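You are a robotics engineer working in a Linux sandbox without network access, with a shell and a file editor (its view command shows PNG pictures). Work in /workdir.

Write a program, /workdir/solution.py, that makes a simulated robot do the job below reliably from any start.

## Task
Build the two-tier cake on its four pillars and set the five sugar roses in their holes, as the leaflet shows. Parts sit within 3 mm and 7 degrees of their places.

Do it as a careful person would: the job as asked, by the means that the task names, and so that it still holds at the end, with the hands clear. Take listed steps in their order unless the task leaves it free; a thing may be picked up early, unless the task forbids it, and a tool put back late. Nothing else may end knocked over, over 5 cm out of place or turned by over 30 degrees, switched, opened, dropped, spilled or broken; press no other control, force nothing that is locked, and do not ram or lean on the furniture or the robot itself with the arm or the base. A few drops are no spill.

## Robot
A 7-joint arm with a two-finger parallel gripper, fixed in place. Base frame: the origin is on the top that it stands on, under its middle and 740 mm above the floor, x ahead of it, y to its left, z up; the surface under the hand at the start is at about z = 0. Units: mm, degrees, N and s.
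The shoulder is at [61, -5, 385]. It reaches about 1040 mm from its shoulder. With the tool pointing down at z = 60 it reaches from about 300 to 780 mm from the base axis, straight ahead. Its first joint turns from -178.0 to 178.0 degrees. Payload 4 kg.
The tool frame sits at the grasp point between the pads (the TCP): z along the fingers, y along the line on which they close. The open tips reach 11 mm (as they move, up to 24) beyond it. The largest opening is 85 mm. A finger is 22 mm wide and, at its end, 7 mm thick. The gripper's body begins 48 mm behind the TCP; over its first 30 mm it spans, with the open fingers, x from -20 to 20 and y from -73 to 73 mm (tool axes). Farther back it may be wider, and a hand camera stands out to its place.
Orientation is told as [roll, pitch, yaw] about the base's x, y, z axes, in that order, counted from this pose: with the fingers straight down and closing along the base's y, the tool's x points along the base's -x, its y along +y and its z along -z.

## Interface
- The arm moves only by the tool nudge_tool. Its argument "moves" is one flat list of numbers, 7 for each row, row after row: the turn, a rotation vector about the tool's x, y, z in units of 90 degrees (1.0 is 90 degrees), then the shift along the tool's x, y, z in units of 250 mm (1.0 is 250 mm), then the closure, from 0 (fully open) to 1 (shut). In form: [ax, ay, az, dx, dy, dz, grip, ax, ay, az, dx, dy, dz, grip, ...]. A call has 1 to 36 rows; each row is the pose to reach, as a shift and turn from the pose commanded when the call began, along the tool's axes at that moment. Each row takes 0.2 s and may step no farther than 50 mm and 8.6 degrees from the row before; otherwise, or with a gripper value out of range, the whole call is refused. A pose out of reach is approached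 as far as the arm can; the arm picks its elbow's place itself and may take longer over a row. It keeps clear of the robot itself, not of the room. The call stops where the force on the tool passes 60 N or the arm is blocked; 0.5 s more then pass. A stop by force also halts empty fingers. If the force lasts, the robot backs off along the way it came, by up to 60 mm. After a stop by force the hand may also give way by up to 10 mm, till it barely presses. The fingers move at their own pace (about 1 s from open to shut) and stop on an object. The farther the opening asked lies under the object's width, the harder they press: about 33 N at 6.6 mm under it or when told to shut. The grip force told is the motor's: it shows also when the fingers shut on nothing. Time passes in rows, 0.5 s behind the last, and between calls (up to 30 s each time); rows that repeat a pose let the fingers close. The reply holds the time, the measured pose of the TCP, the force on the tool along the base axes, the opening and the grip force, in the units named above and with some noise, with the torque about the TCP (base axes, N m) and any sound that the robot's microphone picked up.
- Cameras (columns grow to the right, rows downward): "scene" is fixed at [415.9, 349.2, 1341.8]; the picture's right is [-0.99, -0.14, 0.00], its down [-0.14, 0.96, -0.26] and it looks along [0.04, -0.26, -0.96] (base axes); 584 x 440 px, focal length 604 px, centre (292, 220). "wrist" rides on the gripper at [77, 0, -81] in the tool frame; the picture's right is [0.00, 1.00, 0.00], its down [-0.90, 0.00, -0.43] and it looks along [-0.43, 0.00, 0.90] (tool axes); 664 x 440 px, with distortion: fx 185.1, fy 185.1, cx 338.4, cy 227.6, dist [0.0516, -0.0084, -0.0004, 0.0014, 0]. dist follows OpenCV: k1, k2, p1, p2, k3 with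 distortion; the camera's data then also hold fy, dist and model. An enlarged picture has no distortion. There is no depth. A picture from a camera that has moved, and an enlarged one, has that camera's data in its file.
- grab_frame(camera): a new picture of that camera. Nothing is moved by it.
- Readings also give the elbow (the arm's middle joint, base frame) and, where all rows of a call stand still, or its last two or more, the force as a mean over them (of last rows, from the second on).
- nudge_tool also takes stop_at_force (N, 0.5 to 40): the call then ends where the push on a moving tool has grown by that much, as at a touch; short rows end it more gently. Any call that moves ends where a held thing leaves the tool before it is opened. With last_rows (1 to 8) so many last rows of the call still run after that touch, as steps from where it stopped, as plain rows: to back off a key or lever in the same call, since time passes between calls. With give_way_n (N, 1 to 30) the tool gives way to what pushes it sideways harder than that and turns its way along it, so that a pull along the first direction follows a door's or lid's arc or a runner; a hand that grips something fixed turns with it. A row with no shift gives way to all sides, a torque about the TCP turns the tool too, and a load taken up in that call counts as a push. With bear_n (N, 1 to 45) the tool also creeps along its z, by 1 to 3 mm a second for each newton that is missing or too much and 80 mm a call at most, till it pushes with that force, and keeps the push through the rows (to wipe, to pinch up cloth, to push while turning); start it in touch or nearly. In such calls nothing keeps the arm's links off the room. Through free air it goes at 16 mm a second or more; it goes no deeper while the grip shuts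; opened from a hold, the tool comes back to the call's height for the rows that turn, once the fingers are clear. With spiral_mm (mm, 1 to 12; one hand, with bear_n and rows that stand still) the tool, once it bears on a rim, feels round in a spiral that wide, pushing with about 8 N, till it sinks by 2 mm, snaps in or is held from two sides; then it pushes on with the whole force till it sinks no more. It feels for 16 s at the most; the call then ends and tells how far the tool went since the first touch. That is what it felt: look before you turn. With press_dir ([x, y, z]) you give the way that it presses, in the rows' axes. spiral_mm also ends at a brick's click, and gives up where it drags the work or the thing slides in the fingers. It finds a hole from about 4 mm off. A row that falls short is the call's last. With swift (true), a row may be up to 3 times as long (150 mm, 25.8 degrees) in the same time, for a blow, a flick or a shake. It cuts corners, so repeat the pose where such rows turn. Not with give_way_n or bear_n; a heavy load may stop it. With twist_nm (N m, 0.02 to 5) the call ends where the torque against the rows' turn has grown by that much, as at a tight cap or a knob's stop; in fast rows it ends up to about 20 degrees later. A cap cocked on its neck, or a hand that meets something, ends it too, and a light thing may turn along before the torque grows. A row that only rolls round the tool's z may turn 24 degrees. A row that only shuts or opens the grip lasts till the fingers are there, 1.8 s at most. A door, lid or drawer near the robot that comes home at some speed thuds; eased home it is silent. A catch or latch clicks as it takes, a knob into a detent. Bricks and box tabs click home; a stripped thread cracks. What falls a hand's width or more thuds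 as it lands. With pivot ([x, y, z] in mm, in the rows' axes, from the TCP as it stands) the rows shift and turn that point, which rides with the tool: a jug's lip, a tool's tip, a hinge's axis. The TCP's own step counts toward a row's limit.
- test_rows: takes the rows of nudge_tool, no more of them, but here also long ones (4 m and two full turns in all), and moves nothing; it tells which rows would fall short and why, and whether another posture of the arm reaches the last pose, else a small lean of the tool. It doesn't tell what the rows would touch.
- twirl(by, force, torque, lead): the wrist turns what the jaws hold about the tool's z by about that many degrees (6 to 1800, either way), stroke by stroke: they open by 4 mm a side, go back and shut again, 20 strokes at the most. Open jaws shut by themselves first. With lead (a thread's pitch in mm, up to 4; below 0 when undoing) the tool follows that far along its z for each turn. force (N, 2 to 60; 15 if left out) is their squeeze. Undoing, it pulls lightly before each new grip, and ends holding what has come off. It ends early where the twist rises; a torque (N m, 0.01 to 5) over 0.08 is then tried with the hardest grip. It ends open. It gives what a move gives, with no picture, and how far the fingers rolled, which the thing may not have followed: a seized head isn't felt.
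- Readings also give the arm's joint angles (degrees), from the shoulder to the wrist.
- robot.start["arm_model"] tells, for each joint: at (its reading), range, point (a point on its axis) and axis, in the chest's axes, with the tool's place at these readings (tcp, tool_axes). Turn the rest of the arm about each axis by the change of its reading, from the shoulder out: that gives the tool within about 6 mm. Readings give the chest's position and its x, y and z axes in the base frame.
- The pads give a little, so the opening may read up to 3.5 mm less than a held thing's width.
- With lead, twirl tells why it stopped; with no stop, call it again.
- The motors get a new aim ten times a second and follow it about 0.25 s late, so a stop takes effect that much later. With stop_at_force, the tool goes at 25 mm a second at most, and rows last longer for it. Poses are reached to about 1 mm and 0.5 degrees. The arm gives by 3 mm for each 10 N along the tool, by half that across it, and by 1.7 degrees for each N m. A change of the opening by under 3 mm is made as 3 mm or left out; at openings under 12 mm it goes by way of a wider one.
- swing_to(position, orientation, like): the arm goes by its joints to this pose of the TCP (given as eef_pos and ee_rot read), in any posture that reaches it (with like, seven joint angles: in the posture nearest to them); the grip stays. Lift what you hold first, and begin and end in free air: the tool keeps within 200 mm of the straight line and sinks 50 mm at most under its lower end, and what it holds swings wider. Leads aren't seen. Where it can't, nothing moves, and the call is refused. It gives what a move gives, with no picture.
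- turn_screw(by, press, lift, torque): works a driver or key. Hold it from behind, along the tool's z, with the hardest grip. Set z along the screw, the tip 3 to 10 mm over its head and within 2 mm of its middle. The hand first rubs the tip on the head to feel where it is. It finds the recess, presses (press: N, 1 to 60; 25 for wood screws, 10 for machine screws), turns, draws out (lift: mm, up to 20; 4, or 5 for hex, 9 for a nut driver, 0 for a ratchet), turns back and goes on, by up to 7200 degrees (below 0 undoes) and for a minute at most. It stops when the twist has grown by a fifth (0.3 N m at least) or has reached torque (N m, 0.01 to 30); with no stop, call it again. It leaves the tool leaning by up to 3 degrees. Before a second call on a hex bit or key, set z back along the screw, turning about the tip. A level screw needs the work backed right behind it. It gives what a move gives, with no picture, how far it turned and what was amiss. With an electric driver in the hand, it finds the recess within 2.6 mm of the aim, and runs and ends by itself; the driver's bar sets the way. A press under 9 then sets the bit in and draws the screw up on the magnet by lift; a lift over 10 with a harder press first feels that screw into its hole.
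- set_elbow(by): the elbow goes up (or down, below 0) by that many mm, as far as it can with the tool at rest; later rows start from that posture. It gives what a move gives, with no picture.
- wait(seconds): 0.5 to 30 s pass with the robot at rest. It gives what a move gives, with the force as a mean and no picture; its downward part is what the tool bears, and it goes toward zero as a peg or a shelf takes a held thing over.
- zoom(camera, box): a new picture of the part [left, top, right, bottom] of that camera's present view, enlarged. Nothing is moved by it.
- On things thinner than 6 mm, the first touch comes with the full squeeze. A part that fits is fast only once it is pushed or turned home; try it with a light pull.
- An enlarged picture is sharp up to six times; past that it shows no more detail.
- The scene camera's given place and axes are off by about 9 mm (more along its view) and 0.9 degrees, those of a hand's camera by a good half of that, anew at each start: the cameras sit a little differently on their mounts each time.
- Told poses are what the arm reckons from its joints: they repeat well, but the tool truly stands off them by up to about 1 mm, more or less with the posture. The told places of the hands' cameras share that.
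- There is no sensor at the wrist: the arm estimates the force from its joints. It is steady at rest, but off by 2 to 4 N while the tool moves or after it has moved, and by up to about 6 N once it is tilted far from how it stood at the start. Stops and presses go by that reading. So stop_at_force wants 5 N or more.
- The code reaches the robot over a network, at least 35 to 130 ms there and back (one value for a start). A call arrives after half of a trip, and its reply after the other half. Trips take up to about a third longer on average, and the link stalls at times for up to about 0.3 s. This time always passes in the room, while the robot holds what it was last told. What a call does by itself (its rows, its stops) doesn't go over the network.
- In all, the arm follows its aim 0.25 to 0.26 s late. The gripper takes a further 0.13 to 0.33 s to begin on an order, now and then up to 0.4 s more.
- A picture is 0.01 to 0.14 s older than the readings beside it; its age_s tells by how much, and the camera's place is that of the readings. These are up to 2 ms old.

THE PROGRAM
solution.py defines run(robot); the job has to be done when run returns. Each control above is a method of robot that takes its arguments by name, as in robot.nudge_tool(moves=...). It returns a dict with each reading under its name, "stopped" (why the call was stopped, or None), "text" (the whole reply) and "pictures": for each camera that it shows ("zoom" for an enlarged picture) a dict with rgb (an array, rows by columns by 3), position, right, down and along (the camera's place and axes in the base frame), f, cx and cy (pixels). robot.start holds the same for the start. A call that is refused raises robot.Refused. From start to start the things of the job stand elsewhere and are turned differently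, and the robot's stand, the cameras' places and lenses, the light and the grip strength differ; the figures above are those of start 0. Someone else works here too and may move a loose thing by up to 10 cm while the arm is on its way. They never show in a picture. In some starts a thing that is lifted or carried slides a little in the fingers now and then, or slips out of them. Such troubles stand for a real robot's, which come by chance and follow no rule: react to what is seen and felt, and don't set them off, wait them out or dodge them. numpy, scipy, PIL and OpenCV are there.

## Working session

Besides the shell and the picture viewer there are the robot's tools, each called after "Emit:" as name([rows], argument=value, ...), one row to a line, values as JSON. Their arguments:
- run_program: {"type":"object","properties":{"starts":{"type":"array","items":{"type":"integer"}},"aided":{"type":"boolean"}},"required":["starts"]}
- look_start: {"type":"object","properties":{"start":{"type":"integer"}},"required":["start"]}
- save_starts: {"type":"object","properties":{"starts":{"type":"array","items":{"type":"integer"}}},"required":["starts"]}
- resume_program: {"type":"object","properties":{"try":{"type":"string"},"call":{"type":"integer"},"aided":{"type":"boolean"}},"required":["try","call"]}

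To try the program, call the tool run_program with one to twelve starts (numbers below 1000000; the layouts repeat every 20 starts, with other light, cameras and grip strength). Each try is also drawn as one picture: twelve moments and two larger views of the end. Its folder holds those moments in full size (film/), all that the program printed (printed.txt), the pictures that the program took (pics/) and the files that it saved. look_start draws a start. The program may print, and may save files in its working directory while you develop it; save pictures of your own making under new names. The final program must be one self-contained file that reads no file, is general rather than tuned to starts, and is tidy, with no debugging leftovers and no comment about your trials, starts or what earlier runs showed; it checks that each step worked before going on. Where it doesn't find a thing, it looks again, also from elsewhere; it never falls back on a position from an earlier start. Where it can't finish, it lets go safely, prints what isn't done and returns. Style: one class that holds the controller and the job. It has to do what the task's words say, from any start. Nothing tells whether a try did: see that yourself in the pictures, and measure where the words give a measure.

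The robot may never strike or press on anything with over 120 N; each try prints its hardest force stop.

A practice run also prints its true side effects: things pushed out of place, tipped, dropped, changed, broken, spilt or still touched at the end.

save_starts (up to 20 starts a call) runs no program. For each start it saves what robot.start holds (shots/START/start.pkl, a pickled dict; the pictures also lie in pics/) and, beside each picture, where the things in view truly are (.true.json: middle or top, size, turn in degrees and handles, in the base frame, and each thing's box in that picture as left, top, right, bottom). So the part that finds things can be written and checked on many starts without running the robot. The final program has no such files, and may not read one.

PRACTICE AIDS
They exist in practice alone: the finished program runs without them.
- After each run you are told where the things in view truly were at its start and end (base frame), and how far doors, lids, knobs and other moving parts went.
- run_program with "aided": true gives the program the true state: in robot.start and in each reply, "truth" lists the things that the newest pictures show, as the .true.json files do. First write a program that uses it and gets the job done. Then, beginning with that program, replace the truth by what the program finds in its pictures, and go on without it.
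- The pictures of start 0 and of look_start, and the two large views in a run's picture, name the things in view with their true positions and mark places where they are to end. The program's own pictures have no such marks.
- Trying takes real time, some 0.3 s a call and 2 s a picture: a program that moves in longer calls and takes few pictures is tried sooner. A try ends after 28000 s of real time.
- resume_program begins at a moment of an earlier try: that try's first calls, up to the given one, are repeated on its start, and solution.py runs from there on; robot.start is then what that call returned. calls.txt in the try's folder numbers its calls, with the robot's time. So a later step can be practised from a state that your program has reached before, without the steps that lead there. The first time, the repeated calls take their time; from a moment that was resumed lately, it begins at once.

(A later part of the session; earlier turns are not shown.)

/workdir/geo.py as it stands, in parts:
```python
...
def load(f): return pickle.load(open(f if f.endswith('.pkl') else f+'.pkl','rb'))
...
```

Emit:
run_program(starts=[0,3,11], aided=true)

```text
start 0: the program ran to its end; ended at 369 s after 288 calls; force stops 0; side effects: none; picture: runs/013_start0/film.png
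truly, at the start (base frame, mm): large iced cake middle [422.0, 44.0, 50.0], turned 95.0 degrees; cake pillar middle [588.0, 82.0, 73.0], turned -179.0 degrees; cake pillar middle [590.0, 33.0, 73.0], turned -179.0 degrees; cake pillar middle [591.0, -19.0, 73.0], turned -179.0 degrees; cake pillar middle [591.0, -68.0, 73.0], turned -179.0 degrees; pink sugar rose middle [677.0, 149.0, 39.0], turned -179.0 degrees; pink sugar rose middle [680.0, -16.0, 39.0], turned -179.0 degrees; yellow sugar rose middle [678.0, 94.0, 39.0], turned -179.0 degrees; yellow sugar rose middle [681.0, -71.0, 39.0], turned -179.0 degrees; small iced cake middle [224.0, 30.0, 74.0], turned -179.0 degrees; red sugar rose middle [679.0, 39.0, 42.0], turned -179.0 degrees; tiered cake leaflet middle [499.0, -300.0, 133.0], turned 179.0 degrees; pillar holder middle [589.0, 7.0, 29.0], turned -179.0 degrees; wooden pastry board middle [429.0, 34.0, 6.0], turned -179.0 degrees; rose holder middle [679.0, 39.0, 25.0], turned -179.0 degrees
truly, at the end (base frame, mm): large iced cake middle [421.0, 44.0, 50.0], turned 95.0 degrees; pink sugar rose middle [360.0, 39.0, 88.0], turned 95.0 degrees; pink sugar rose middle [482.0, 50.0, 88.0], turned 95.0 degrees; yellow sugar rose middle [416.0, 106.0, 88.0], turned -175.0 degrees; yellow sugar rose middle [426.0, -17.0, 88.0], turned 5.0 degrees; small iced cake middle [422.0, 59.0, 168.0], turned 155.0 degrees; red sugar rose middle [421.0, 60.0, 202.0], turned 91.0 degrees; wooden pastry board middle [429.0, 34.0, 6.0], turned -179.0 degrees; pillar holder middle [590.0, 7.0, 29.0], turned -179.0 degrees; beech riser middle [224.0, 30.0, 28.0], turned -179.0 degrees; rose holder middle [679.0, 39.0, 25.0], turned -179.0 degrees; tiered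 cake leaflet middle [499.0, -300.0, 133.0], turned 179.0 degrees
p0 w 17.3 32.3 rel [ 0. -0. 26.] [ 0.  0. 25.] [ 1. -1. 26.] 0
   set [-0. -0.  4.] 0 68.5
p1 w 17.3 31.7 rel [-0.  0. 26.] [-1.  0. 26.] [-0. -0. 26.] 1
   set [-1. -0.  4.] 0 101.0
p2 w 17.3 32.5 rel [-0.  0. 25.] [-1.  0. 25.] [-1.  0. 25.] 0
   set [-0.  0.  4.] 0 130.2
p3 w 17.3 31.8 rel [-1. -1. 26.] [-0.  0. 26.] [ 0. -1. 26.] 0
   set [-1.  0.  4.] 0 163.0
r0 w 26.4 33.2 rel [-1.  0. 24.] [-1.  0. 25.] [ 0.  1. 24.] 0
   set [-0.  0.  0.] 0 195.4
r1 w 26.4 32.9 rel [-0. -0. 25.] [-0.  0. 24.] [ 0.  0. 24.] 0
   set [ 0. -0.  0.] 0 225.7
r2 w 26.4 33.0 rel [-1.  0. 25.] [-1.  0. 25.] [ 0.  1. 25.] 0
   set [-1. -1.  0.] 0 254.5
r3 w 26.4 33.1 rel [ 0. -0. 25.] [ 1.  0. 25.] [ 1. -0. 25.] 0
   set [-0.  1.  0.] 0 286.9
side [55.6, 68.0, -3.8, 91.3, 18.2, 82.8, 3.3] [285.0, 318.9, 543.0]
tier grip 70.1 6.1
  held 69.6 4.2 [ -1.  -0. -10.] 0 -178.0
  over 69.6 4.1 [ -0.  -0. -10.] 0 -175.0
  set [ -2.  16. 168.] 2 152.0 95.0
r4 w 35.5 32.9 rel [ 0.  0. 25.] [-0.  0. 25.] [ 1. -0. 25.] 0
   set [ 1. -1.  2.] 2 367.8
err [ 0.02 -0.04 -0.09] [0.37 0.44 0.41]

start 3: the program ran to its end; ended at 366 s after 289 calls; force stops 0; side effects: none; picture: runs/013_start3/film.png
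truly, at the start (base frame, mm): large iced cake middle [447.0, 97.0, 50.0], turned -11.0 degrees; cake pillar middle [615.0, 118.0, 73.0], turned 178.0 degrees; cake pillar middle [614.0, 69.0, 73.0], turned 178.0 degrees; cake pillar middle [612.0, 17.0, 73.0], turned 178.0 degrees; cake pillar middle [610.0, -32.0, 73.0], turned 178.0 degrees; pink sugar rose middle [707.0, 180.0, 39.0], turned 178.0 degrees; pink sugar rose middle [701.0, 15.0, 39.0], turned 178.0 degrees; yellow sugar rose middle [705.0, 125.0, 39.0], turned 178.0 degrees; yellow sugar rose middle [700.0, -40.0, 39.0], turned 178.0 degrees; small iced cake middle [248.0, 85.0, 74.0], turned 178.0 degrees; red sugar rose middle [703.0, 70.0, 42.0], turned 178.0 degrees; beech riser middle [248.0, 85.0, 28.0], turned 178.0 degrees
truly, at the end (base frame, mm): large iced cake middle [447.0, 97.0, 50.0], turned -11.0 degrees; pink sugar rose middle [386.0, 108.0, 88.0], turned 79.0 degrees; pink sugar rose middle [507.0, 86.0, 88.0], turned 79.0 degrees; yellow sugar rose middle [459.0, 157.0, 88.0], turned 169.0 degrees; small iced cake middle [447.0, 98.0, 169.0], turned 168.0 degrees; red sugar rose middle [447.0, 97.0, 203.0], turned 88.0 degrees; wooden pastry board middle [453.0, 78.0, 6.0], turned 178.0 degrees; pillar holder middle [613.0, 43.0, 29.0], turned 178.0 degrees; beech riser middle [248.0, 85.0, 28.0], turned 178.0 degrees; rose holder middle [703.0, 70.0, 25.0], turned 178.0 degrees; tiered cake leaflet middle [461.0, -260.0, 133.0], turned -179.0 degrees
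p0 w 17.2 41.6 rel [ 0. -0. 26.] [ 0. -0. 26.] [-1.  0. 25.] 0
   set [ 0. -1.  4.] 0 69.5
p1 w 17.2 41.7 rel [-0.  0. 25.] [-0. -1. 26.] [-1. -1. 25.] 1
   set [-0.  0.  4.] 0 102.0
p2 w 17.2 41.5 rel [-0. -0. 26.] [-0.  0. 25.] [-1. -0. 25.] 1
   set [ 0. -0.  4.] 0 131.0
p3 w 17.2 41.2 rel [-0. -0. 26.] [-0.  0. 26.] [-1. -0. 26.] 0
   set [-0. -0.  4.] 0 164.0
r0 w 26.4 41.4 rel [ 0.  0. 25.] [ 0. -0. 25.] [-0. -1. 26.] 0
   set [-0.  0.  0.] 0 196.1
r1 w 26.4 41.7 rel [-0.  0. 25.] [-1. -0. 25.] [-1.  0. 24.] 1
   set [ 0. -0.  0.] 0 225.8
r2 w 26.4 41.6 rel [-0.  0. 25.] [-0. -0. 26.] [-1. -1. 25.] 0
   set [0. 0. 0.] 0 254.3
r3 w 25.6 42.0 rel [-1. -0. 25.] [-0.  0. 25.] [-1. -0. 23.] 0
   set [-0. -0.  0.] 0 286.2
side [57.0, 71.9, 0.2, 76.0, 14.0, 93.2, 8.7] [282.2, 333.0, 516.0]
tier grip 71.2 7.9
  held 70.4 3.9 [-1. -1. -9.] 0 179.0
  over 70.4 3.7 [-1.  0. -9.] 0 169.0
  set [  0.   1. 169.] 0 168.0 -11.0
r4 w 35.6 41.6 rel [-0.  1. 25.] [ 0.  0. 25.] [-0. -0. 24.] 0
   set [ 0. -1.  3.] 0 365.4
err [-0.01  0.03 -0.12] [0.38 0.4  0.43]

start 11: the program ran to its end; ended at 374 s after 288 calls; force stops 0; side effects: none; picture: runs/013_start11/film.png
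truly, at the start (base frame, mm): large iced cake middle [350.0, 273.0, 50.0], turned -130.0 degrees; cake pillar middle [396.0, 444.0, 73.0], turned -130.0 degrees; cake pillar middle [434.0, 413.0, 73.0], turned -130.0 degrees; cake pillar middle [474.0, 379.0, 73.0], turned -130.0 degrees; cake pillar middle [511.0, 347.0, 73.0], turned -130.0 degrees; pink sugar rose middle [404.0, 554.0, 39.0], turned -130.0 degrees; pink sugar rose middle [530.0, 448.0, 39.0], turned -130.0 degrees; yellow sugar rose middle [446.0, 519.0, 39.0], turned -130.0 degrees; yellow sugar rose middle [572.0, 413.0, 39.0], turned -130.0 degrees; small iced cake middle [195.0, 136.0, 74.0], turned -130.0 degrees; red sugar rose middle [488.0, 484.0, 42.0], turned -130.0 degrees; wooden pastry board middle [327.0, 292.0, 6.0], turned -130.0 degrees; beech riser middle [195.0, 136.0, 28.0], turned -130.0 degrees; pillar holder middle [453.0, 395.0, 29.0], turned -130.0 degrees
truly, at the end (base frame, mm): large iced cake middle [350.0, 273.0, 50.0], turned -130.0 degrees; pink sugar rose middle [390.0, 320.0, 88.0], turned 140.0 degrees; yellow sugar rose middle [302.0, 313.0, 88.0], turned -143.0 degrees; yellow sugar rose middle [398.0, 233.0, 88.0], turned 50.0 degrees; small iced cake middle [350.0, 273.0, 169.0], turned -130.0 degrees; red sugar rose middle [350.0, 273.0, 203.0], turned 140.0 degrees; wooden pastry board middle [327.0, 292.0, 6.0], turned -130.0 degrees; pillar holder middle [453.0, 395.0, 29.0], turned -130.0 degrees; beech riser middle [195.0, 136.0, 28.0], turned -130.0 degrees; tiered cake leaflet middle [563.0, 65.0, 133.0], turned -138.0 degrees; rose holder middle [488.0, 483.0, 25.0], turned -130.0 degrees
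p0 w 17.1 22.6 rel [-0. -1. 26.] [-1. -0. 26.] [-1. -0. 26.] 0
   set [-0.  0.  4.] 0 69.2
p1 w 17.1 21.8 rel [-0.  0. 26.] [-0.  0. 26.] [-1. -0. 26.] 1
   set [-0.  1.  4.] 0 102.2
p2 w 17.1 21.9 rel [-0. -0. 26.] [ 0.  0. 26.] [ 0. -0. 26.] 2
   set [ 0. -1.  4.] 0 131.8
p3 w 17.1 22.6 rel [-0. -0. 26.] [ 0. -0. 26.] [-1.  0. 26.] 0
   set [ 1. -0.  4.] 0 165.7
r0 w 26.4 22.8 rel [-1.  0. 25.] [-0.  0. 25.] [-1.  0. 25.] 0
   set [-0.  0.  0.] 0 198.2
r1 w 26.4 22.3 rel [-1. -0. 24.] [-1. -0. 25.] [-1. -0. 24.] 0
   set [ 0. -0.  0.] 0 228.3
r2 w 25.5 23.1 rel [ 0.  0. 25.] [-0. -0. 25.] [-1. -0. 24.] 0
   set [-1.  0.  0.] 0 257.8
r3 w 26.4 22.4 rel [ 0.  1. 25.] [-1. -0. 24.] [-1.  0. 25.] 1
   set [ 1. -0.  0.] 0 291.3
side [100.3, 67.1, -2.0, 95.5, 22.2, 79.0, 5.5] [-4.0, 382.2, 549.0]
tier grip 72.5 6.6
  held 69.9 2.9 [-1. -0. -9.] 0 -130.0
  over 69.9 3.5 [ -1.  -0. -10.] 0 -130.0
  set [  0.   0. 169.] 0 -130.0 -130.0
r4 w 35.7 22.4 rel [-0. -1. 26.] [-0. -0. 25.] [-0. -0. 25.] 0
   set [0. 0. 3.] 0 373.0
err [-0.08  0.05 -0.06] [0.37 0.4  0.44]
```

```bash
cd /workdir; sed -n '248,266p' runs/013_start0/calls.txt; python3 - <<'E'
from geo import *
import glob
ims=[]
for n in ['side','spre','sheld','sover','sset']:
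    f=glob.glob(f'runs/013_start0/*_{n}.pkl')[0]; ims.append(load(f)['pic']['rgb'][...,::-1])
ims.append(load(glob.glob(f'runs/013_start3/*_side.pkl')[0])['pic']['rgb'][...,::-1])
ims=[cv2.resize(i,(498,330),interpolation=cv2.INTER_AREA) for i in ims]
cv2.imwrite('tmp/a.png',np.vstack([np.hstack(ims[:3]),np.hstack(ims[3:])]))
E
```

```text
248 314.3 s zoom
249 317.7 s nudge_tool
250 319.8 s nudge_tool
251 323.0 s nudge_tool
252 324.1 s wait
253 324.2 s zoom
254 327.6 s nudge_tool
255 328.7 s wait
256 328.7 s zoom
257 330.3 s nudge_tool
258 331.5 s nudge_tool
259 334.5 s nudge_tool
260 335.6 s wait
261 335.6 s zoom
262 336.6 s nudge_tool
263 338.4 s nudge_tool
264 339.5 s nudge_tool
265 342.7 s nudge_tool
266 343.8 s wait
```

View /workdir/tmp/a.png

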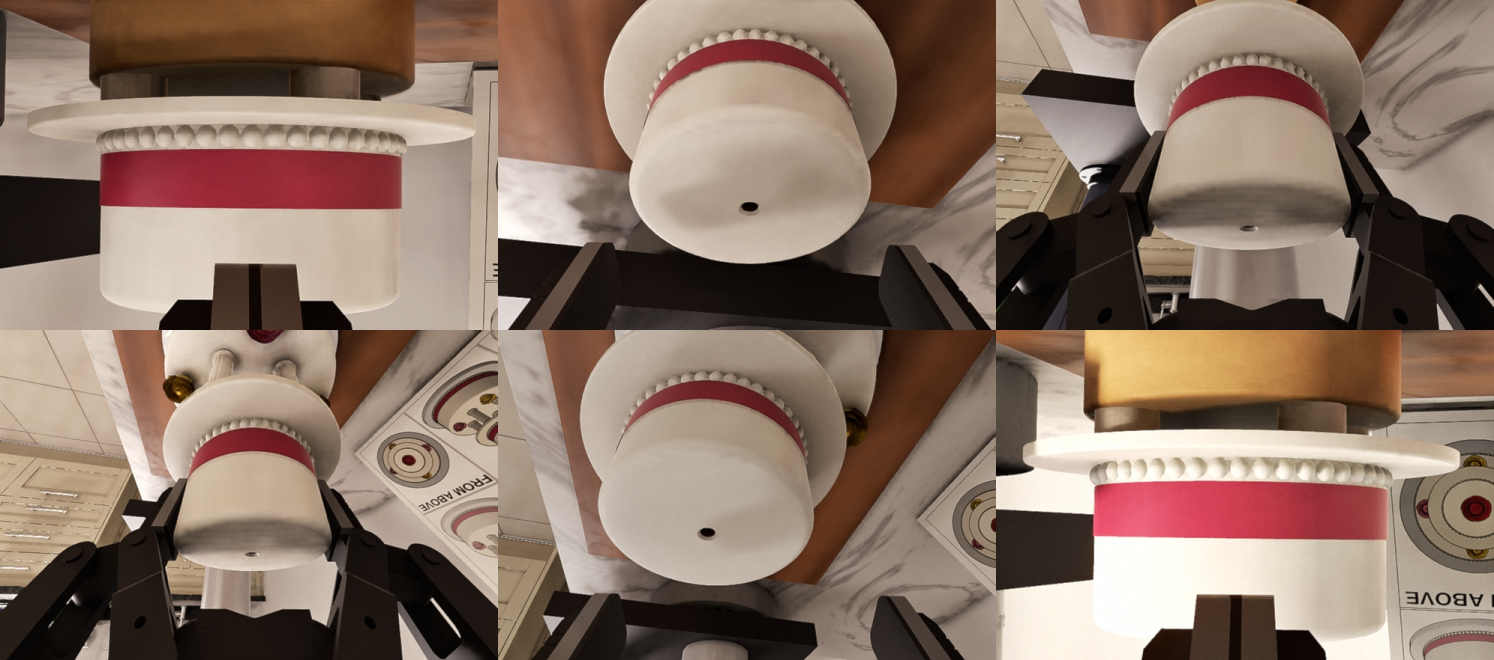

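```bash
cd /workdir; ls; ls runs; cat collect.py
```

```text
base.py
cal1.py
collect.py
e1.py
e2.py
e3.py
e4.py
e5.py
e6.py
e7.py
geo.py
kin.py
mk.sh
mont.py
pics
runs
shots
solution.py
start0
tmp
002_start1
003_start7
004_start7
005_start7
006_start7
007_start7
008_start7
009_start7
010_start7
011_start7
012_start7
013_start0
013_start11
013_start3
import numpy as np, cv2, pickle
from scipy.spatial.transform import Rotation as Rot
UP=np.array([0,0,1.]); DOWN=np.diag([-1.,1,-1])
def hand(bearing,lean=0):
    return Rot.from_euler('yz',[-lean,bearing+180],degrees=True).as_matrix()@DOWN
def way(a): return np.array([np.cos(np.radians(a)),np.sin(np.radians(a)),0])
def wrap(a,p=360): return (a+p/2)%p-p/2
class J:
    def __init__(s,robot):
        s.r=robot; s.grip=0; s.read(robot.start); s.aim=(s.p,s.R); s.n=0; s.seen={}
        w=robot.start['pictures']['wrist']; s.A=np.array([w['right'],w['down'],w['along']])@s.R
        s.truth=robot.start.get('truth') or []; s.all=list(s.truth); s.errs=[]
    def read(s,r):
        s.last=r; s.p=np.array(r['eef_pos']); s.R=Rot.from_euler('xyz',r['ee_rot'],degrees=True).as_matrix()@DOWN; s.w=r['width']; s.f=r['grasp_force']
    def move(s,p=None,R=None,w=None,step=35,turn=7,**kw):
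        p=s.aim[0] if p is None else np.array(p,float); R=s.aim[1] if R is None else R
        if w is not None: s.grip=float(np.clip(1-w/85.2,0,1))
        p0,R0=s.aim; d=R0.T@(p-p0); rv=Rot.from_matrix(R0.T@R).as_rotvec(degrees=True)
        n=int(min(36,max(1,np.ceil(max(np.linalg.norm(d)/step,np.linalg.norm(rv)/turn)))))
        s.read(s.r.nudge_tool(moves=[float(v) for k in range(1,n+1) for v in [*(rv*k/n/90),*(d*k/n/250),s.grip]],**kw))
        if s.last['stopped'] or np.linalg.norm(s.p-p)>3:
            print('  STOP',s.last['t'],s.last['stopped'],s.p,np.round(p),s.w,s.f,s.last['contact_force']); s.aim=(s.p,s.R); return False
        s.errs.append(s.p-p)
        s.aim=(p+0.25*(s.p-p),Rot.from_rotvec(0.25*Rot.from_matrix(s.R@R.T).as_rotvec()).as_matrix()@R); return True
    def go(s,p,R,z,**kw):
        if s.p[2]<z-2: s.move([*s.aim[0][:2],z],step=20)
        if np.degrees(Rot.from_matrix(s.R.T@R).magnitude())>120:
            m=(s.p+p)/2; s.move([*m[:2],z],hand(np.degrees(np.arctan2(m[1],m[0]-60))))
        s.move([*p[:2],max(z,p[2])],R,**kw)
        if p[2]<z: s.move(p,R,step=20)
    def shot(s,name,X=None,half=0):
        s.read(s.r.wait(seconds=0.5))
        if X is None: r=s.r.grab_frame(camera='wrist'); pic=r['pictures']['wrist']
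        else:
            c=s.A@(s.R.T@(np.array(X)-s.p)-[77,0,-82]); uv=c[:2]/c[2]; r2=uv@uv
            uv=uv*(1+0.0516*r2-0.0084*r2*r2)*185.1+[338.4,227.6]; h=max(37,half/c[2]*185.1)
            r=s.r.zoom(camera='wrist',box=[float(v) for v in [max(0,uv[0]-h*1.5),max(0,uv[1]-h),min(664,uv[0]+h*1.5),min(440,uv[1]+h)]]); pic=r['pictures']['zoom']
        s.truth=r.get('truth') or []
        for t in s.truth:
            same=[a for a in s.all if a['name']==t['name']]
            n={'cake pillar':4,'pink sugar rose':2,'yellow sugar rose':2}.get(t['name'],1)
            if n==1:
                if same and np.linalg.norm(np.subtract(same[0]['centre'],t['centre']))>4 and 'small' not in t['name'] and 'red' not in t['name']: print('  MOVED',name,s.last['t'],t['name'],same[0]['centre'],same[0]['yaw'],'->',t['centre'],t['yaw'])
                s.all=[a for a in s.all if a['name']!=t['name']]+[t]
        s.n+=1; pickle.dump(dict(pic=dict(pic),p=s.p,R=s.R,w=s.w,truth=s.truth),open('%02d_%s.pkl'%(s.n,name),'wb'))
    def get(s,name): return [t for t in s.truth if name in t['name']]
    def one(s,name): return [t for t in s.all if name in t['name']][0]
    def near(s,name,X): return min(s.get(name),key=lambda t:np.linalg.norm(np.array(t['centre'])-X))
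    def hole(s,k,r):
        t=s.one('large'); a=s.b+wrap(t['yaw']-s.b,90)+k; return np.array([*t['centre'][:2],88])+r*way(a),a
    def part(s,name,tag,zg,w,zsafe,k,r,bear,L,seat,H=None):
        t=s.one('large'); hold=s.one('pillar holder' if 'pillar' in name else 'rose holder'); hb=s.b+wrap(hold['yaw']-s.b,180)
        R=hand(hb+90)
        s.go([*hold['centre'][:2],225],R,225,w=w); s.shot(tag+'row',hold['centre'],130)
        c=[x for x in s.get(name) if np.linalg.norm(np.subtract(x['centre'],s.one('large')['centre'])[:2])>85]
        if not c: print('none',name); return
        c=max(c,key=lambda x:x['centre'][1]); P=np.array(c['centre'])
        if c['tilt']>10: print('lying',c); return
        for i in range(2):
            s.move([*P[:2],zg+(62 if 'pillar' in name else 40)],R); s.shot(tag+'pre',P,60)
            c=s.near(name,P); Q=np.array(c['centre']); 
            if np.linalg.norm(Q-P)<3: break
            print('  shifted',P,Q); P=Q; s.move(s.p+UP*40)
        s.move([*P[:2],zg],R,step=8,stop_at_force=9); s.move(w=0)
        rel0=s.R.T@(P-s.p)
        s.move([*P[:2],zg+75],R,step=15); s.shot(tag+'held',s.p+s.R@rel0,L*0.6+10)
        c=s.near(name,s.p+s.R@rel0); rel1=s.R.T@(c['centre']-s.p)
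        Hh,a=s.hole(k,r) if H is None else (H(),s.b); R=hand(a+bear)
        s.go(Hh+UP*(rel0[2]+L/2+70),R,zsafe); s.shot(tag+'over',Hh+UP*40,110)
        Hh,a=s.hole(k,r) if H is None else (H(),s.b)
        c=s.near(name,s.p+s.R@rel0); rel2=s.R.T@(c['centre']-s.p)
        print(tag,'w',s.w,s.f,'rel',rel0.round(),rel1.round(),rel2.round(),c['tilt'])
        if s.w<10: print('LOST',s.get(name)); s.move(w=w); return
        s.move(Hh+UP*(L/2+8)-R@rel2,R,step=15); s.shot(tag+'hover',s.p+s.R@rel2,L*0.6+14)
        s.move(Hh+UP*(L/2-seat+1)-R@rel2,R,step=4,stop_at_force=8); s.move(w=s.w+14)
        s.move(s.aim[0]+UP*70,step=15); s.shot(tag+'set',Hh+UP*20,90)
        c=s.near(name,Hh); print('   set',(c['centre']-Hh).round(),c['tilt'],s.last['t'])
    def run(s):
        t=s.one('board') if [a for a in s.all if 'board' in a['name']] else s.one('large')
        B=np.array(t['centre']); az=np.degrees(np.arctan2(B[1],B[0]-60))
        s.move([*s.p[:2],380]); s.move([*B[:2],380])
        s.read(s.r.swing_to(position=[float(B[0]),float(B[1]),380.],orientation=[0,0,float(wrap(az+180))],like=[float(az),20,0,90,0,70,0])); s.aim=(np.array([*B[:2],380.]),hand(az))
        s.move([*B[:2],340],hand(az+90)); s.shot('full'); s.shot('survey',B,250)
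        s.b=az+wrap(s.one('board')['yaw']-az,180)
        L=np.array([*s.one('large')['centre'][:2],87])
        for b,l,z in [(80,0,170),(0,0,250),(0,22,190),(-80,0,170)]:
            s.move([*L[:2],z],hand(az+b,l)); s.shot('cal',L,95)
        for i,(k,b) in enumerate([(135,-180),(225,-180),(45,0),(-45,0)]): s.part('cake pillar','p%d'%i,99,38,245,k,36,b,110,50)
        for i,(n,k,b) in enumerate([('pink',180,-180),('pink',0,0),('yellow',90,0),('yellow',-90,0)]): s.part(n,'r%d'%i,64,46,215,k,62,b,38,18)
        for i in range(2):
            S=np.array(s.one('small')['centre'])*[1,1,0]; sa=np.degrees(np.arctan2(S[1],S[0]-60))
            s.go(S+way(sa)*40+UP*190,hand(sa,22),240,w=85.2); s.shot('stop',S+UP*80,80)
        s.move(w=0); v=s.b+75
        s.go(S+way(v)*135+UP*200,hand(v,30),220); s.move(S+way(v)*135+UP*105,hand(v,62)); print('side',s.last['joint angles'],s.last['elbow']); s.shot('side',S+UP*65,40)
        s.move(S+way(v)*135+UP*200,hand(v,30))
        R=hand(sa,22)
        for i in range(2):
            s.go(S+UP*135,R,200,w=85.2); s.shot('spre',S+UP*80,70); S0=S; S=np.array(s.one('small')['centre'])*[1,1,0]
            if np.linalg.norm(S-S0)<3: break
            print('  shifted',S0,S)
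        s.move(S+UP*82,R,step=4,stop_at_force=7); s.move(w=69); print('tier grip',s.w,s.f)
        s.move(S+UP*205,R,step=10); s.shot('sheld',s.p,75); c=s.one('small'); print('  held',s.w,s.f,(c['centre']-s.p).round(),c['tilt'],c['yaw'])
        t=s.one('large'); L=np.array([*t['centre'][:2],0]); R=hand(sa+wrap(t['yaw']-c['yaw'],90),22)
        s.move(L+UP*205,R,step=15); s.shot('sover',s.p,100); c=s.one('small'); print('  over',s.w,s.f,(c['centre']-s.p).round(),c['tilt'],c['yaw'])
        if s.f<1.5: print('LOST tier',c); return
        L=np.array([*s.one('large')['centre'][:2],0]); off=s.p-c['centre']
        s.move(L+UP*177+off,R,step=4); s.move(w=85.2); s.move(s.aim[0]+UP*55,step=5); s.shot('sset',L+UP*170,80); c=s.one('small'); print('  set',(c['centre']-L).round(),c['tilt'],c['yaw'],t['yaw'])
        s.move(s.aim[0]+UP*40)
        s.go(np.array([*s.one('rose holder')['centre'][:2],225])-way(s.b)*90,hand(s.b),270)
        s.part('red','r4',67,56,280,0,0,0,45,18,H=lambda:np.array([*s.one('small')['centre'][:2],200]))
        s.move(s.aim[0]+UP*30)
        e=np.array(s.errs); print('err',e.mean(0).round(2),e.std(0).round(2))
def run(robot): J(robot).run()
```

```bash
cd /workdir; cat base.py kin.py mk.sh geo.py cal1.py mont.py
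```

```text
from kin import Kin
import numpy as np, cv2, pickle, time
from scipy.spatial.transform import Rotation as Rot
R0=np.diag([-1.,1,-1])
def rpy(r): return Rot.from_euler('xyz',r,degrees=True).as_matrix()@R0
def torpy(R): return Rot.from_matrix(R@R0).as_euler('xyz',degrees=True)
def down(yaw,pitch=0,roll=0): return rpy([roll,pitch,yaw])
class Dev:
    def __init__(s,robot):
        s.r=robot; s.truth=None; s.take(robot.wait(seconds=0.5)); s.log=[]; s.grip=max(0,1-s.last['width']/85.2) if s.last['grasp_force']<5 else 1.
        s.truth=robot.start.get('truth')
        st=pickle.load(open('/workdir/shots/7/start.pkl','rb')); s.K=Kin(st); s.cam0=st['pictures']['wrist']; s.Rs=rpy(st['ee_rot']); s.sc=robot.grab_frame(camera='scene')['pictures']['scene']
    def take(s,r):
        if 'eef_pos' in r:
            s.last=r; s.p=np.array(r['eef_pos'],float); s.R=rpy(r['ee_rot'])
        if r.get('truth'): s.truth=r['truth']
        return r
    def things(s,name):
        t=s.truth['things'] if isinstance(s.truth,dict) else s.truth
        return [x for x in t if name in x['name']]
    def show(s,tag=''):
        r=s.last
        print(tag,'t',r['t'],r['eef_pos'],r['ee_rot'],'F',r['contact_force'],'T',r['torque'],'w',r['width'],r['grasp_force'],'J',r['joint angles'],r['stopped'],list(r.get('pictures',{})))
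    def move(s,p=None,R=None,grip=None,step=40,astep=7,hold=0,**kw):
        p=s.p if p is None else np.array(p,float); R=s.R if R is None else R
        if grip is not None: s.grip=grip
        while True:
            d=s.R.T@(p-s.p); rv=Rot.from_matrix(s.R.T@R).as_rotvec(degrees=True)
            n=max(1,int(np.ceil(max(np.linalg.norm(d)/step,np.linalg.norm(rv)/astep))))
            m=min(n,36-hold)
            ks=list(range(1,m+1))+[m]*hold
            rows=[v for k in ks for v in [*(rv*k/n/90),*(d*k/n/250),s.grip]]
            r=s.take(s.r.nudge_tool(moves=[float(v) for v in rows],**kw))
            if m==n or r['stopped']: return r
    def shot(s,name,box=None,cam='wrist'):
        r=s.r.grab_frame(camera=cam) if box is None else s.r.zoom(camera=cam,box=[float(b) for b in box])
        s.take(r)
        pic=r['pictures']['zoom' if box is not None else cam]
        cv2.imwrite(name+'.png',pic['rgb'][...,::-1])
        pickle.dump(dict(pic=dict(pic),p=s.p,R=s.R,truth=s.truth),open(name+'.pkl','wb'))
        return pic
    def swing(s,p,R):
        q,e,ea=s.K.ik(np.array(p,float),R,[np.degrees(np.arctan2(p[1],p[0]-60)),35,0,95,0,50,0])
        return s.take(s.r.swing_to(position=[float(v) for v in p],orientation=[float(v) for v in torpy(R)],like=[float(v) for v in q]))
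    def wait(s,t=0.5): return s.take(s.r.wait(seconds=t))
    def look(s,name,X,half):
        pic=s.cam0; A=np.array([pic['right'],pic['down'],pic['along']])@s.Rs
        c=A@(s.R.T@(np.array(X)-s.p)-[77,0,-82]); uv=c[:2]/c[2]; r2=uv@uv
        uv=uv*(1+0.0516*r2-0.0084*r2*r2)*185.1+[338.4,227.6]; h=half/c[2]*185.1
        return s.shot(name,[max(0,uv[0]-h*1.5),max(0,uv[1]-h),min(664,uv[0]+h*1.5),min(440,uv[1]+h)])
    def fine(s,p,R,n=2,**kw):
        s.move(p,R,**kw); e=[np.round(s.p-p,1).tolist()]
        for i in range(n):
            s.move(p,R); e.append(np.round(s.p-p,1).tolist()+np.round(Rot.from_matrix(s.R@R.T).as_rotvec(degrees=True),1).tolist())
        print('  fine',e)
    def brief(s,tag=''):
        r=s.last; print(tag,r['t'],r['eef_pos'],r['ee_rot'],'F',r['contact_force'],'w',r['width'],r['grasp_force'],r['stopped'])
    def tr(s,name):
        s.take(s.r.grab_frame(camera='wrist')); print('   ',[(x['centre'],x['tilt'],x['yaw']) for x in s.things(name)])

    def scene(s,name,X,h=55):
        sc=s.sc; A=np.array([sc['right'],sc['down'],sc['along']]); c=A@(np.array(X)-sc['position']); uv=c[:2]/c[2]*sc['f']+[sc['cx'],sc['cy']]
        s.shot(name,[max(0,uv[0]-h*1.33),max(0,uv[1]-h),min(584,uv[0]+h*1.33),min(440,uv[1]+h)],'scene')
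def side(az,th,sg=1):
    u=np.array([np.cos(np.radians(az)),np.sin(np.radians(az)),0]); t=np.radians(th)
    z=-u*np.cos(t)-np.array([0,0,1])*np.sin(t); x=sg*np.cross([0,0,1],u)
    return np.array([x,np.cross(z,x),z]).T,u
import numpy as np
from scipy.spatial.transform import Rotation as Rot
class Kin:
    def __init__(s,start):
        m=start['arm_model']; s.at=np.array(m['at']); s.pt=np.array(m['point']); s.ax=np.array(m['axis']); s.ax/=np.linalg.norm(s.ax,axis=1)[:,None]
        s.rng=np.array(m['range']); s.tcp=np.array(m['tcp']); s.R=np.array(m['tool_axes']).T
        s.C=np.array(start['chest axes']).T; s.c=np.array(start['chest position'])
    def fk(s,q):
        R=s.C.copy(); t=s.c.copy(); P=[];A=[]
        for p,a,d in zip(s.pt,s.ax,np.radians(q-s.at)):
            P.append(R@p+t);A.append(R@a)
            r=Rot.from_rotvec(a*d).as_matrix()
            t=t+R@(p-r@p); R=R@r
        return R@s.tcp+t,R@s.R,np.array(P),np.array(A)
    def ik(s,p,R,q0,pref=None):
        q=np.array(q0,float); pref=q.copy() if pref is None else np.array(pref,float)
        for it in range(100):
            x,M,P,A=s.fk(q)
            e=np.r_[(p-x)/300,Rot.from_matrix(R@M.T).as_rotvec()]
            J=np.vstack([np.cross(A,x-P).T/300,A.T])
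            Ji=J.T@np.linalg.inv(J@J.T+1e-4*np.eye(6))
            dq=Ji@e+(0.2 if it<70 else 0)*(np.eye(7)-Ji@J)@np.radians(pref-q)
            q=np.clip(q+np.degrees(dq*min(1,0.3/max(1e-9,abs(dq).max()))),s.rng[:,0],s.rng[:,1])
        return q,np.linalg.norm(e[:3])*300,np.degrees(np.linalg.norm(e[3:]))
#!/bin/bash
(cat kin.py; grep -v '^from kin' base.py; cat $1) > solution.py
import numpy as np, cv2, pickle
from base import *
def load(f): return pickle.load(open(f if f.endswith('.pkl') else f+'.pkl','rb'))
def axes(p): return np.array([p['right'],p['down'],p['along']])
def rays(p,uv):
    uv=np.asarray(uv,float).reshape(-1,2)
    if 'dist' in p:
        K=np.array([[p['f'],0,p['cx']],[0,p['fy'],p['cy']],[0,0,1]])
        n=cv2.undistortPoints(uv[:,None],K,np.array(p['dist'],float))[:,0]
    else: n=(uv-[p['cx'],p['cy']])/p['f']
    return np.c_[n,np.ones(len(n))]@axes(p)
def onz(p,uv,z):
    r=rays(p,uv); return p['position']+r*((z-p['position'][2])/r[:,2])[:,None]
def proj(p,X):
    c=(np.asarray(X,float).reshape(-1,3)-p['position'])@axes(p).T
    n=c[:,:2]/c[:,2:]
    if 'dist' in p:
        K=np.array([[p['f'],0,p['cx']],[0,p['fy'],p['cy']],[0,0,1]])
        return cv2.projectPoints(c,np.zeros(3),np.zeros(3),K,np.array(p['dist'],float))[0][:,0]
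    return n*p['f']+[p['cx'],p['cy']]
def corr(p,x):
    A=axes(p); u,_,v=np.linalg.svd(A); A=u@v; q=dict(p); q['position']=p['position']+A.T@x[:3]
    B=Rot.from_rotvec(x[3:6],degrees=True).as_matrix()@A
    q['right'],q['down'],q['along']=B; return q
def circ(c,r,z,n=73): a=np.linspace(0,2*np.pi,n); return np.c_[c[0]+r*np.cos(a),c[1]+r*np.sin(a),a*0+z]
def draw(p,sets,k=2):
    im=cv2.resize(p['rgb'][...,::-1],None,fx=k,fy=k,interpolation=cv2.INTER_CUBIC)
    for i,X in enumerate(sets):
        for u in proj(p,X): cv2.circle(im,tuple(int(v) for v in u*k),1,[(0,200,0),(255,0,0),(0,0,255),(0,200,200)][i%4],-1)
    return im
from geo import *
from scipy.optimize import least_squares
np.set_printoptions(precision=2,suppress=True,linewidth=150)
D='runs/005_start7/'
pat=lambda a,r1=36,r2=62: np.array([[r*np.cos(a+k*np.pi/4),r*np.sin(a+k*np.pi/4),0] for k in range(8) for r in [r1 if k%2 else r2]])
def corr(p,x):
    A=axes(p); u,_,v=np.linalg.svd(A); A=u@v; q=dict(p); q['position']=p['position']+A.T@x[:3]
    B=Rot.from_rotvec(x[3:6],degrees=True).as_matrix()@A
    q['right'],q['down'],q['along']=B; return q
obs=[]
for i in range(6):
    d=load(D+'c%d'%i); p=d['pic']
    g=cv2.cvtColor(p['rgb'],cv2.COLOR_RGB2GRAY)
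    k,lab,st,ce=cv2.connectedComponentsWithStats((g<110).astype(np.uint8))
    X=onz(p,ce,87); P=pat(np.radians(2))+[488,-69,87]
    for j in range(8):
        m=np.argmin(np.linalg.norm(X-P[j],axis=1)+(st[:,4]<10)*100)
        if np.linalg.norm(X[m]-P[j])<8: obs.append((p,j,ce[m]+0.5,i))
def res(x):
    P=pat(np.radians(x[9]),x[10],x[11])+x[6:9]
    return np.concatenate([(proj(corr(p,x),P[j])[0]-uv)/p['f']*np.linalg.norm(P[j]-p['position']) for p,j,uv,i in obs])
r=least_squares(res,np.r_[np.zeros(6),488,-69,87,2,36,62]); print(r.x,len(obs),r.fun.std())
print(np.sqrt(np.diag(np.linalg.inv(r.jac.T@r.jac)))*r.fun.std())
for i in range(6): print(i,r.fun.reshape(-1,2)[[o[3]==i for o in obs]].mean(0),r.fun.reshape(-1,2)[[o[3]==i for o in obs]].std(0))
x=r.x; np.save('tmp/cal7.npy',x)
def circ(c,r,z): a=np.linspace(0,2*np.pi,73); return np.c_[c[0]+r*np.cos(a),c[1]+r*np.sin(a),a*0+z]
ims=[]
for n in ['s0','s1','s2']:
    p=corr(load(D+n)['pic'],x); im=cv2.resize(p['rgb'][...,::-1],None,fx=1.5,fy=1.5,interpolation=cv2.INTER_CUBIC)
    for r_,z in [(62,44),(62,48),(42,100),(40,100),(42,55),(3.5,104)]:
        for u in proj(p,circ([282,-47],r_,z)): cv2.circle(im,tuple(int(v) for v in u*1.5),1,(0,200,0),-1)
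    ims.append(im)
cv2.imwrite('tmp/a.png',np.hstack(ims[:2]))
import sys,cv2,numpy as np
out,nc=sys.argv[1],int(sys.argv[2]); fs=sys.argv[3:]
ims=[cv2.imread(f) for f in fs]
h=max(i.shape[0] for i in ims); w=max(i.shape[1] for i in ims)
ims=[cv2.copyMakeBorder(i,0,h-i.shape[0],0,w-i.shape[1],0) for i in ims]
for i,f in zip(ims,fs): cv2.putText(i,f.split('/')[-1][:-4],(4,14),0,0.5,(0,255,0),1)
while len(ims)%nc: ims.append(ims[0]*0)
cv2.imwrite(out,np.vstack([np.hstack(ims[k:k+nc]) for k in range(0,len(ims),nc)]))
```

```bash
cd /workdir; ls runs/013_start0 | head -100; cat runs/013_start0/printed.txt; sed -n 255,270p runs/013_start0/calls.txt | cut -c1-300
```

```text
01_full.pkl
02_survey.pkl
03_cal.pkl
04_cal.pkl
05_cal.pkl
06_cal.pkl
07_p0row.pkl
08_p0pre.pkl
09_p0held.pkl
10_p0over.pkl
11_p0hover.pkl
12_p0set.pkl
13_p1row.pkl
14_p1pre.pkl
15_p1held.pkl
16_p1over.pkl
17_p1hover.pkl
18_p1set.pkl
19_p2row.pkl
20_p2pre.pkl
21_p2held.pkl
22_p2over.pkl
23_p2hover.pkl
24_p2set.pkl
25_p3row.pkl
26_p3pre.pkl
27_p3held.pkl
28_p3over.pkl
29_p3hover.pkl
30_p3set.pkl
31_r0row.pkl
32_r0pre.pkl
33_r0held.pkl
34_r0over.pkl
35_r0hover.pkl
36_r0set.pkl
37_r1row.pkl
38_r1pre.pkl
39_r1held.pkl
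40_r1over.pkl
41_r1hover.pkl
42_r1set.pkl
43_r2row.pkl
44_r2pre.pkl
45_r2held.pkl
46_r2over.pkl
47_r2hover.pkl
48_r2set.pkl
49_r3row.pkl
50_r3pre.pkl
51_r3held.pkl
52_r3over.pkl
53_r3hover.pkl
54_r3set.pkl
55_stop.pkl
56_stop.pkl
57_side.pkl
58_spre.pkl
59_sheld.pkl
60_sover.pkl
61_sset.pkl
62_r4row.pkl
63_r4pre.pkl
64_r4held.pkl
65_r4over.pkl
66_r4hover.pkl
67_r4set.pkl
calls.txt
film
film.png
pics
printed.txt
solution.py
p0 w 17.3 32.3 rel [ 0. -0. 26.] [ 0.  0. 25.] [ 1. -1. 26.] 0
   set [-0. -0.  4.] 0 68.5
p1 w 17.3 31.7 rel [-0.  0. 26.] [-1.  0. 26.] [-0. -0. 26.] 1
   set [-1. -0.  4.] 0 101.0
p2 w 17.3 32.5 rel [-0.  0. 25.] [-1.  0. 25.] [-1.  0. 25.] 0
   set [-0.  0.  4.] 0 130.2
p3 w 17.3 31.8 rel [-1. -1. 26.] [-0.  0. 26.] [ 0. -1. 26.] 0
   set [-1.  0.  4.] 0 163.0
r0 w 26.4 33.2 rel [-1.  0. 24.] [-1.  0. 25.] [ 0.  1. 24.] 0
   set [-0.  0.  0.] 0 195.4
r1 w 26.4 32.9 rel [-0. -0. 25.] [-0.  0. 24.] [ 0.  0. 24.] 0
   set [ 0. -0.  0.] 0 225.7
r2 w 26.4 33.0 rel [-1.  0. 25.] [-1.  0. 25.] [ 0.  1. 25.] 0
   set [-1. -1.  0.] 0 254.5
r3 w 26.4 33.1 rel [ 0. -0. 25.] [ 1.  0. 25.] [ 1. -0. 25.] 0
   set [-0.  1.  0.] 0 286.9
side [55.6, 68.0, -3.8, 91.3, 18.2, 82.8, 3.3] [285.0, 318.9, 543.0]
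tier grip 70.1 6.1
  held 69.6 4.2 [ -1.  -0. -10.] 0 -178.0
  over 69.6 4.1 [ -0.  -0. -10.] 0 -175.0
  set [ -2.  16. 168.] 2 152.0 95.0
r4 w 35.5 32.9 rel [ 0.  0. 25.] [-0.  0. 25.] [ 1. -0. 25.] 0
   set [ 1. -1.  2.] 2 367.8
err [ 0.02 -0.04 -0.09] [0.37 0.44 0.41]
255 328.7 s wait
256 328.7 s zoom
257 330.3 s nudge_tool
258 331.5 s nudge_tool
259 334.5 s nudge_tool
260 335.6 s wait
261 335.6 s zoom
262 336.6 s nudge_tool
263 338.4 s nudge_tool
264 339.5 s nudge_tool
265 342.7 s nudge_tool
266 343.8 s wait
267 343.9 s zoom
268 345.3 s nudge_tool
269 346.4 s wait
270 346.4 s zoom
```

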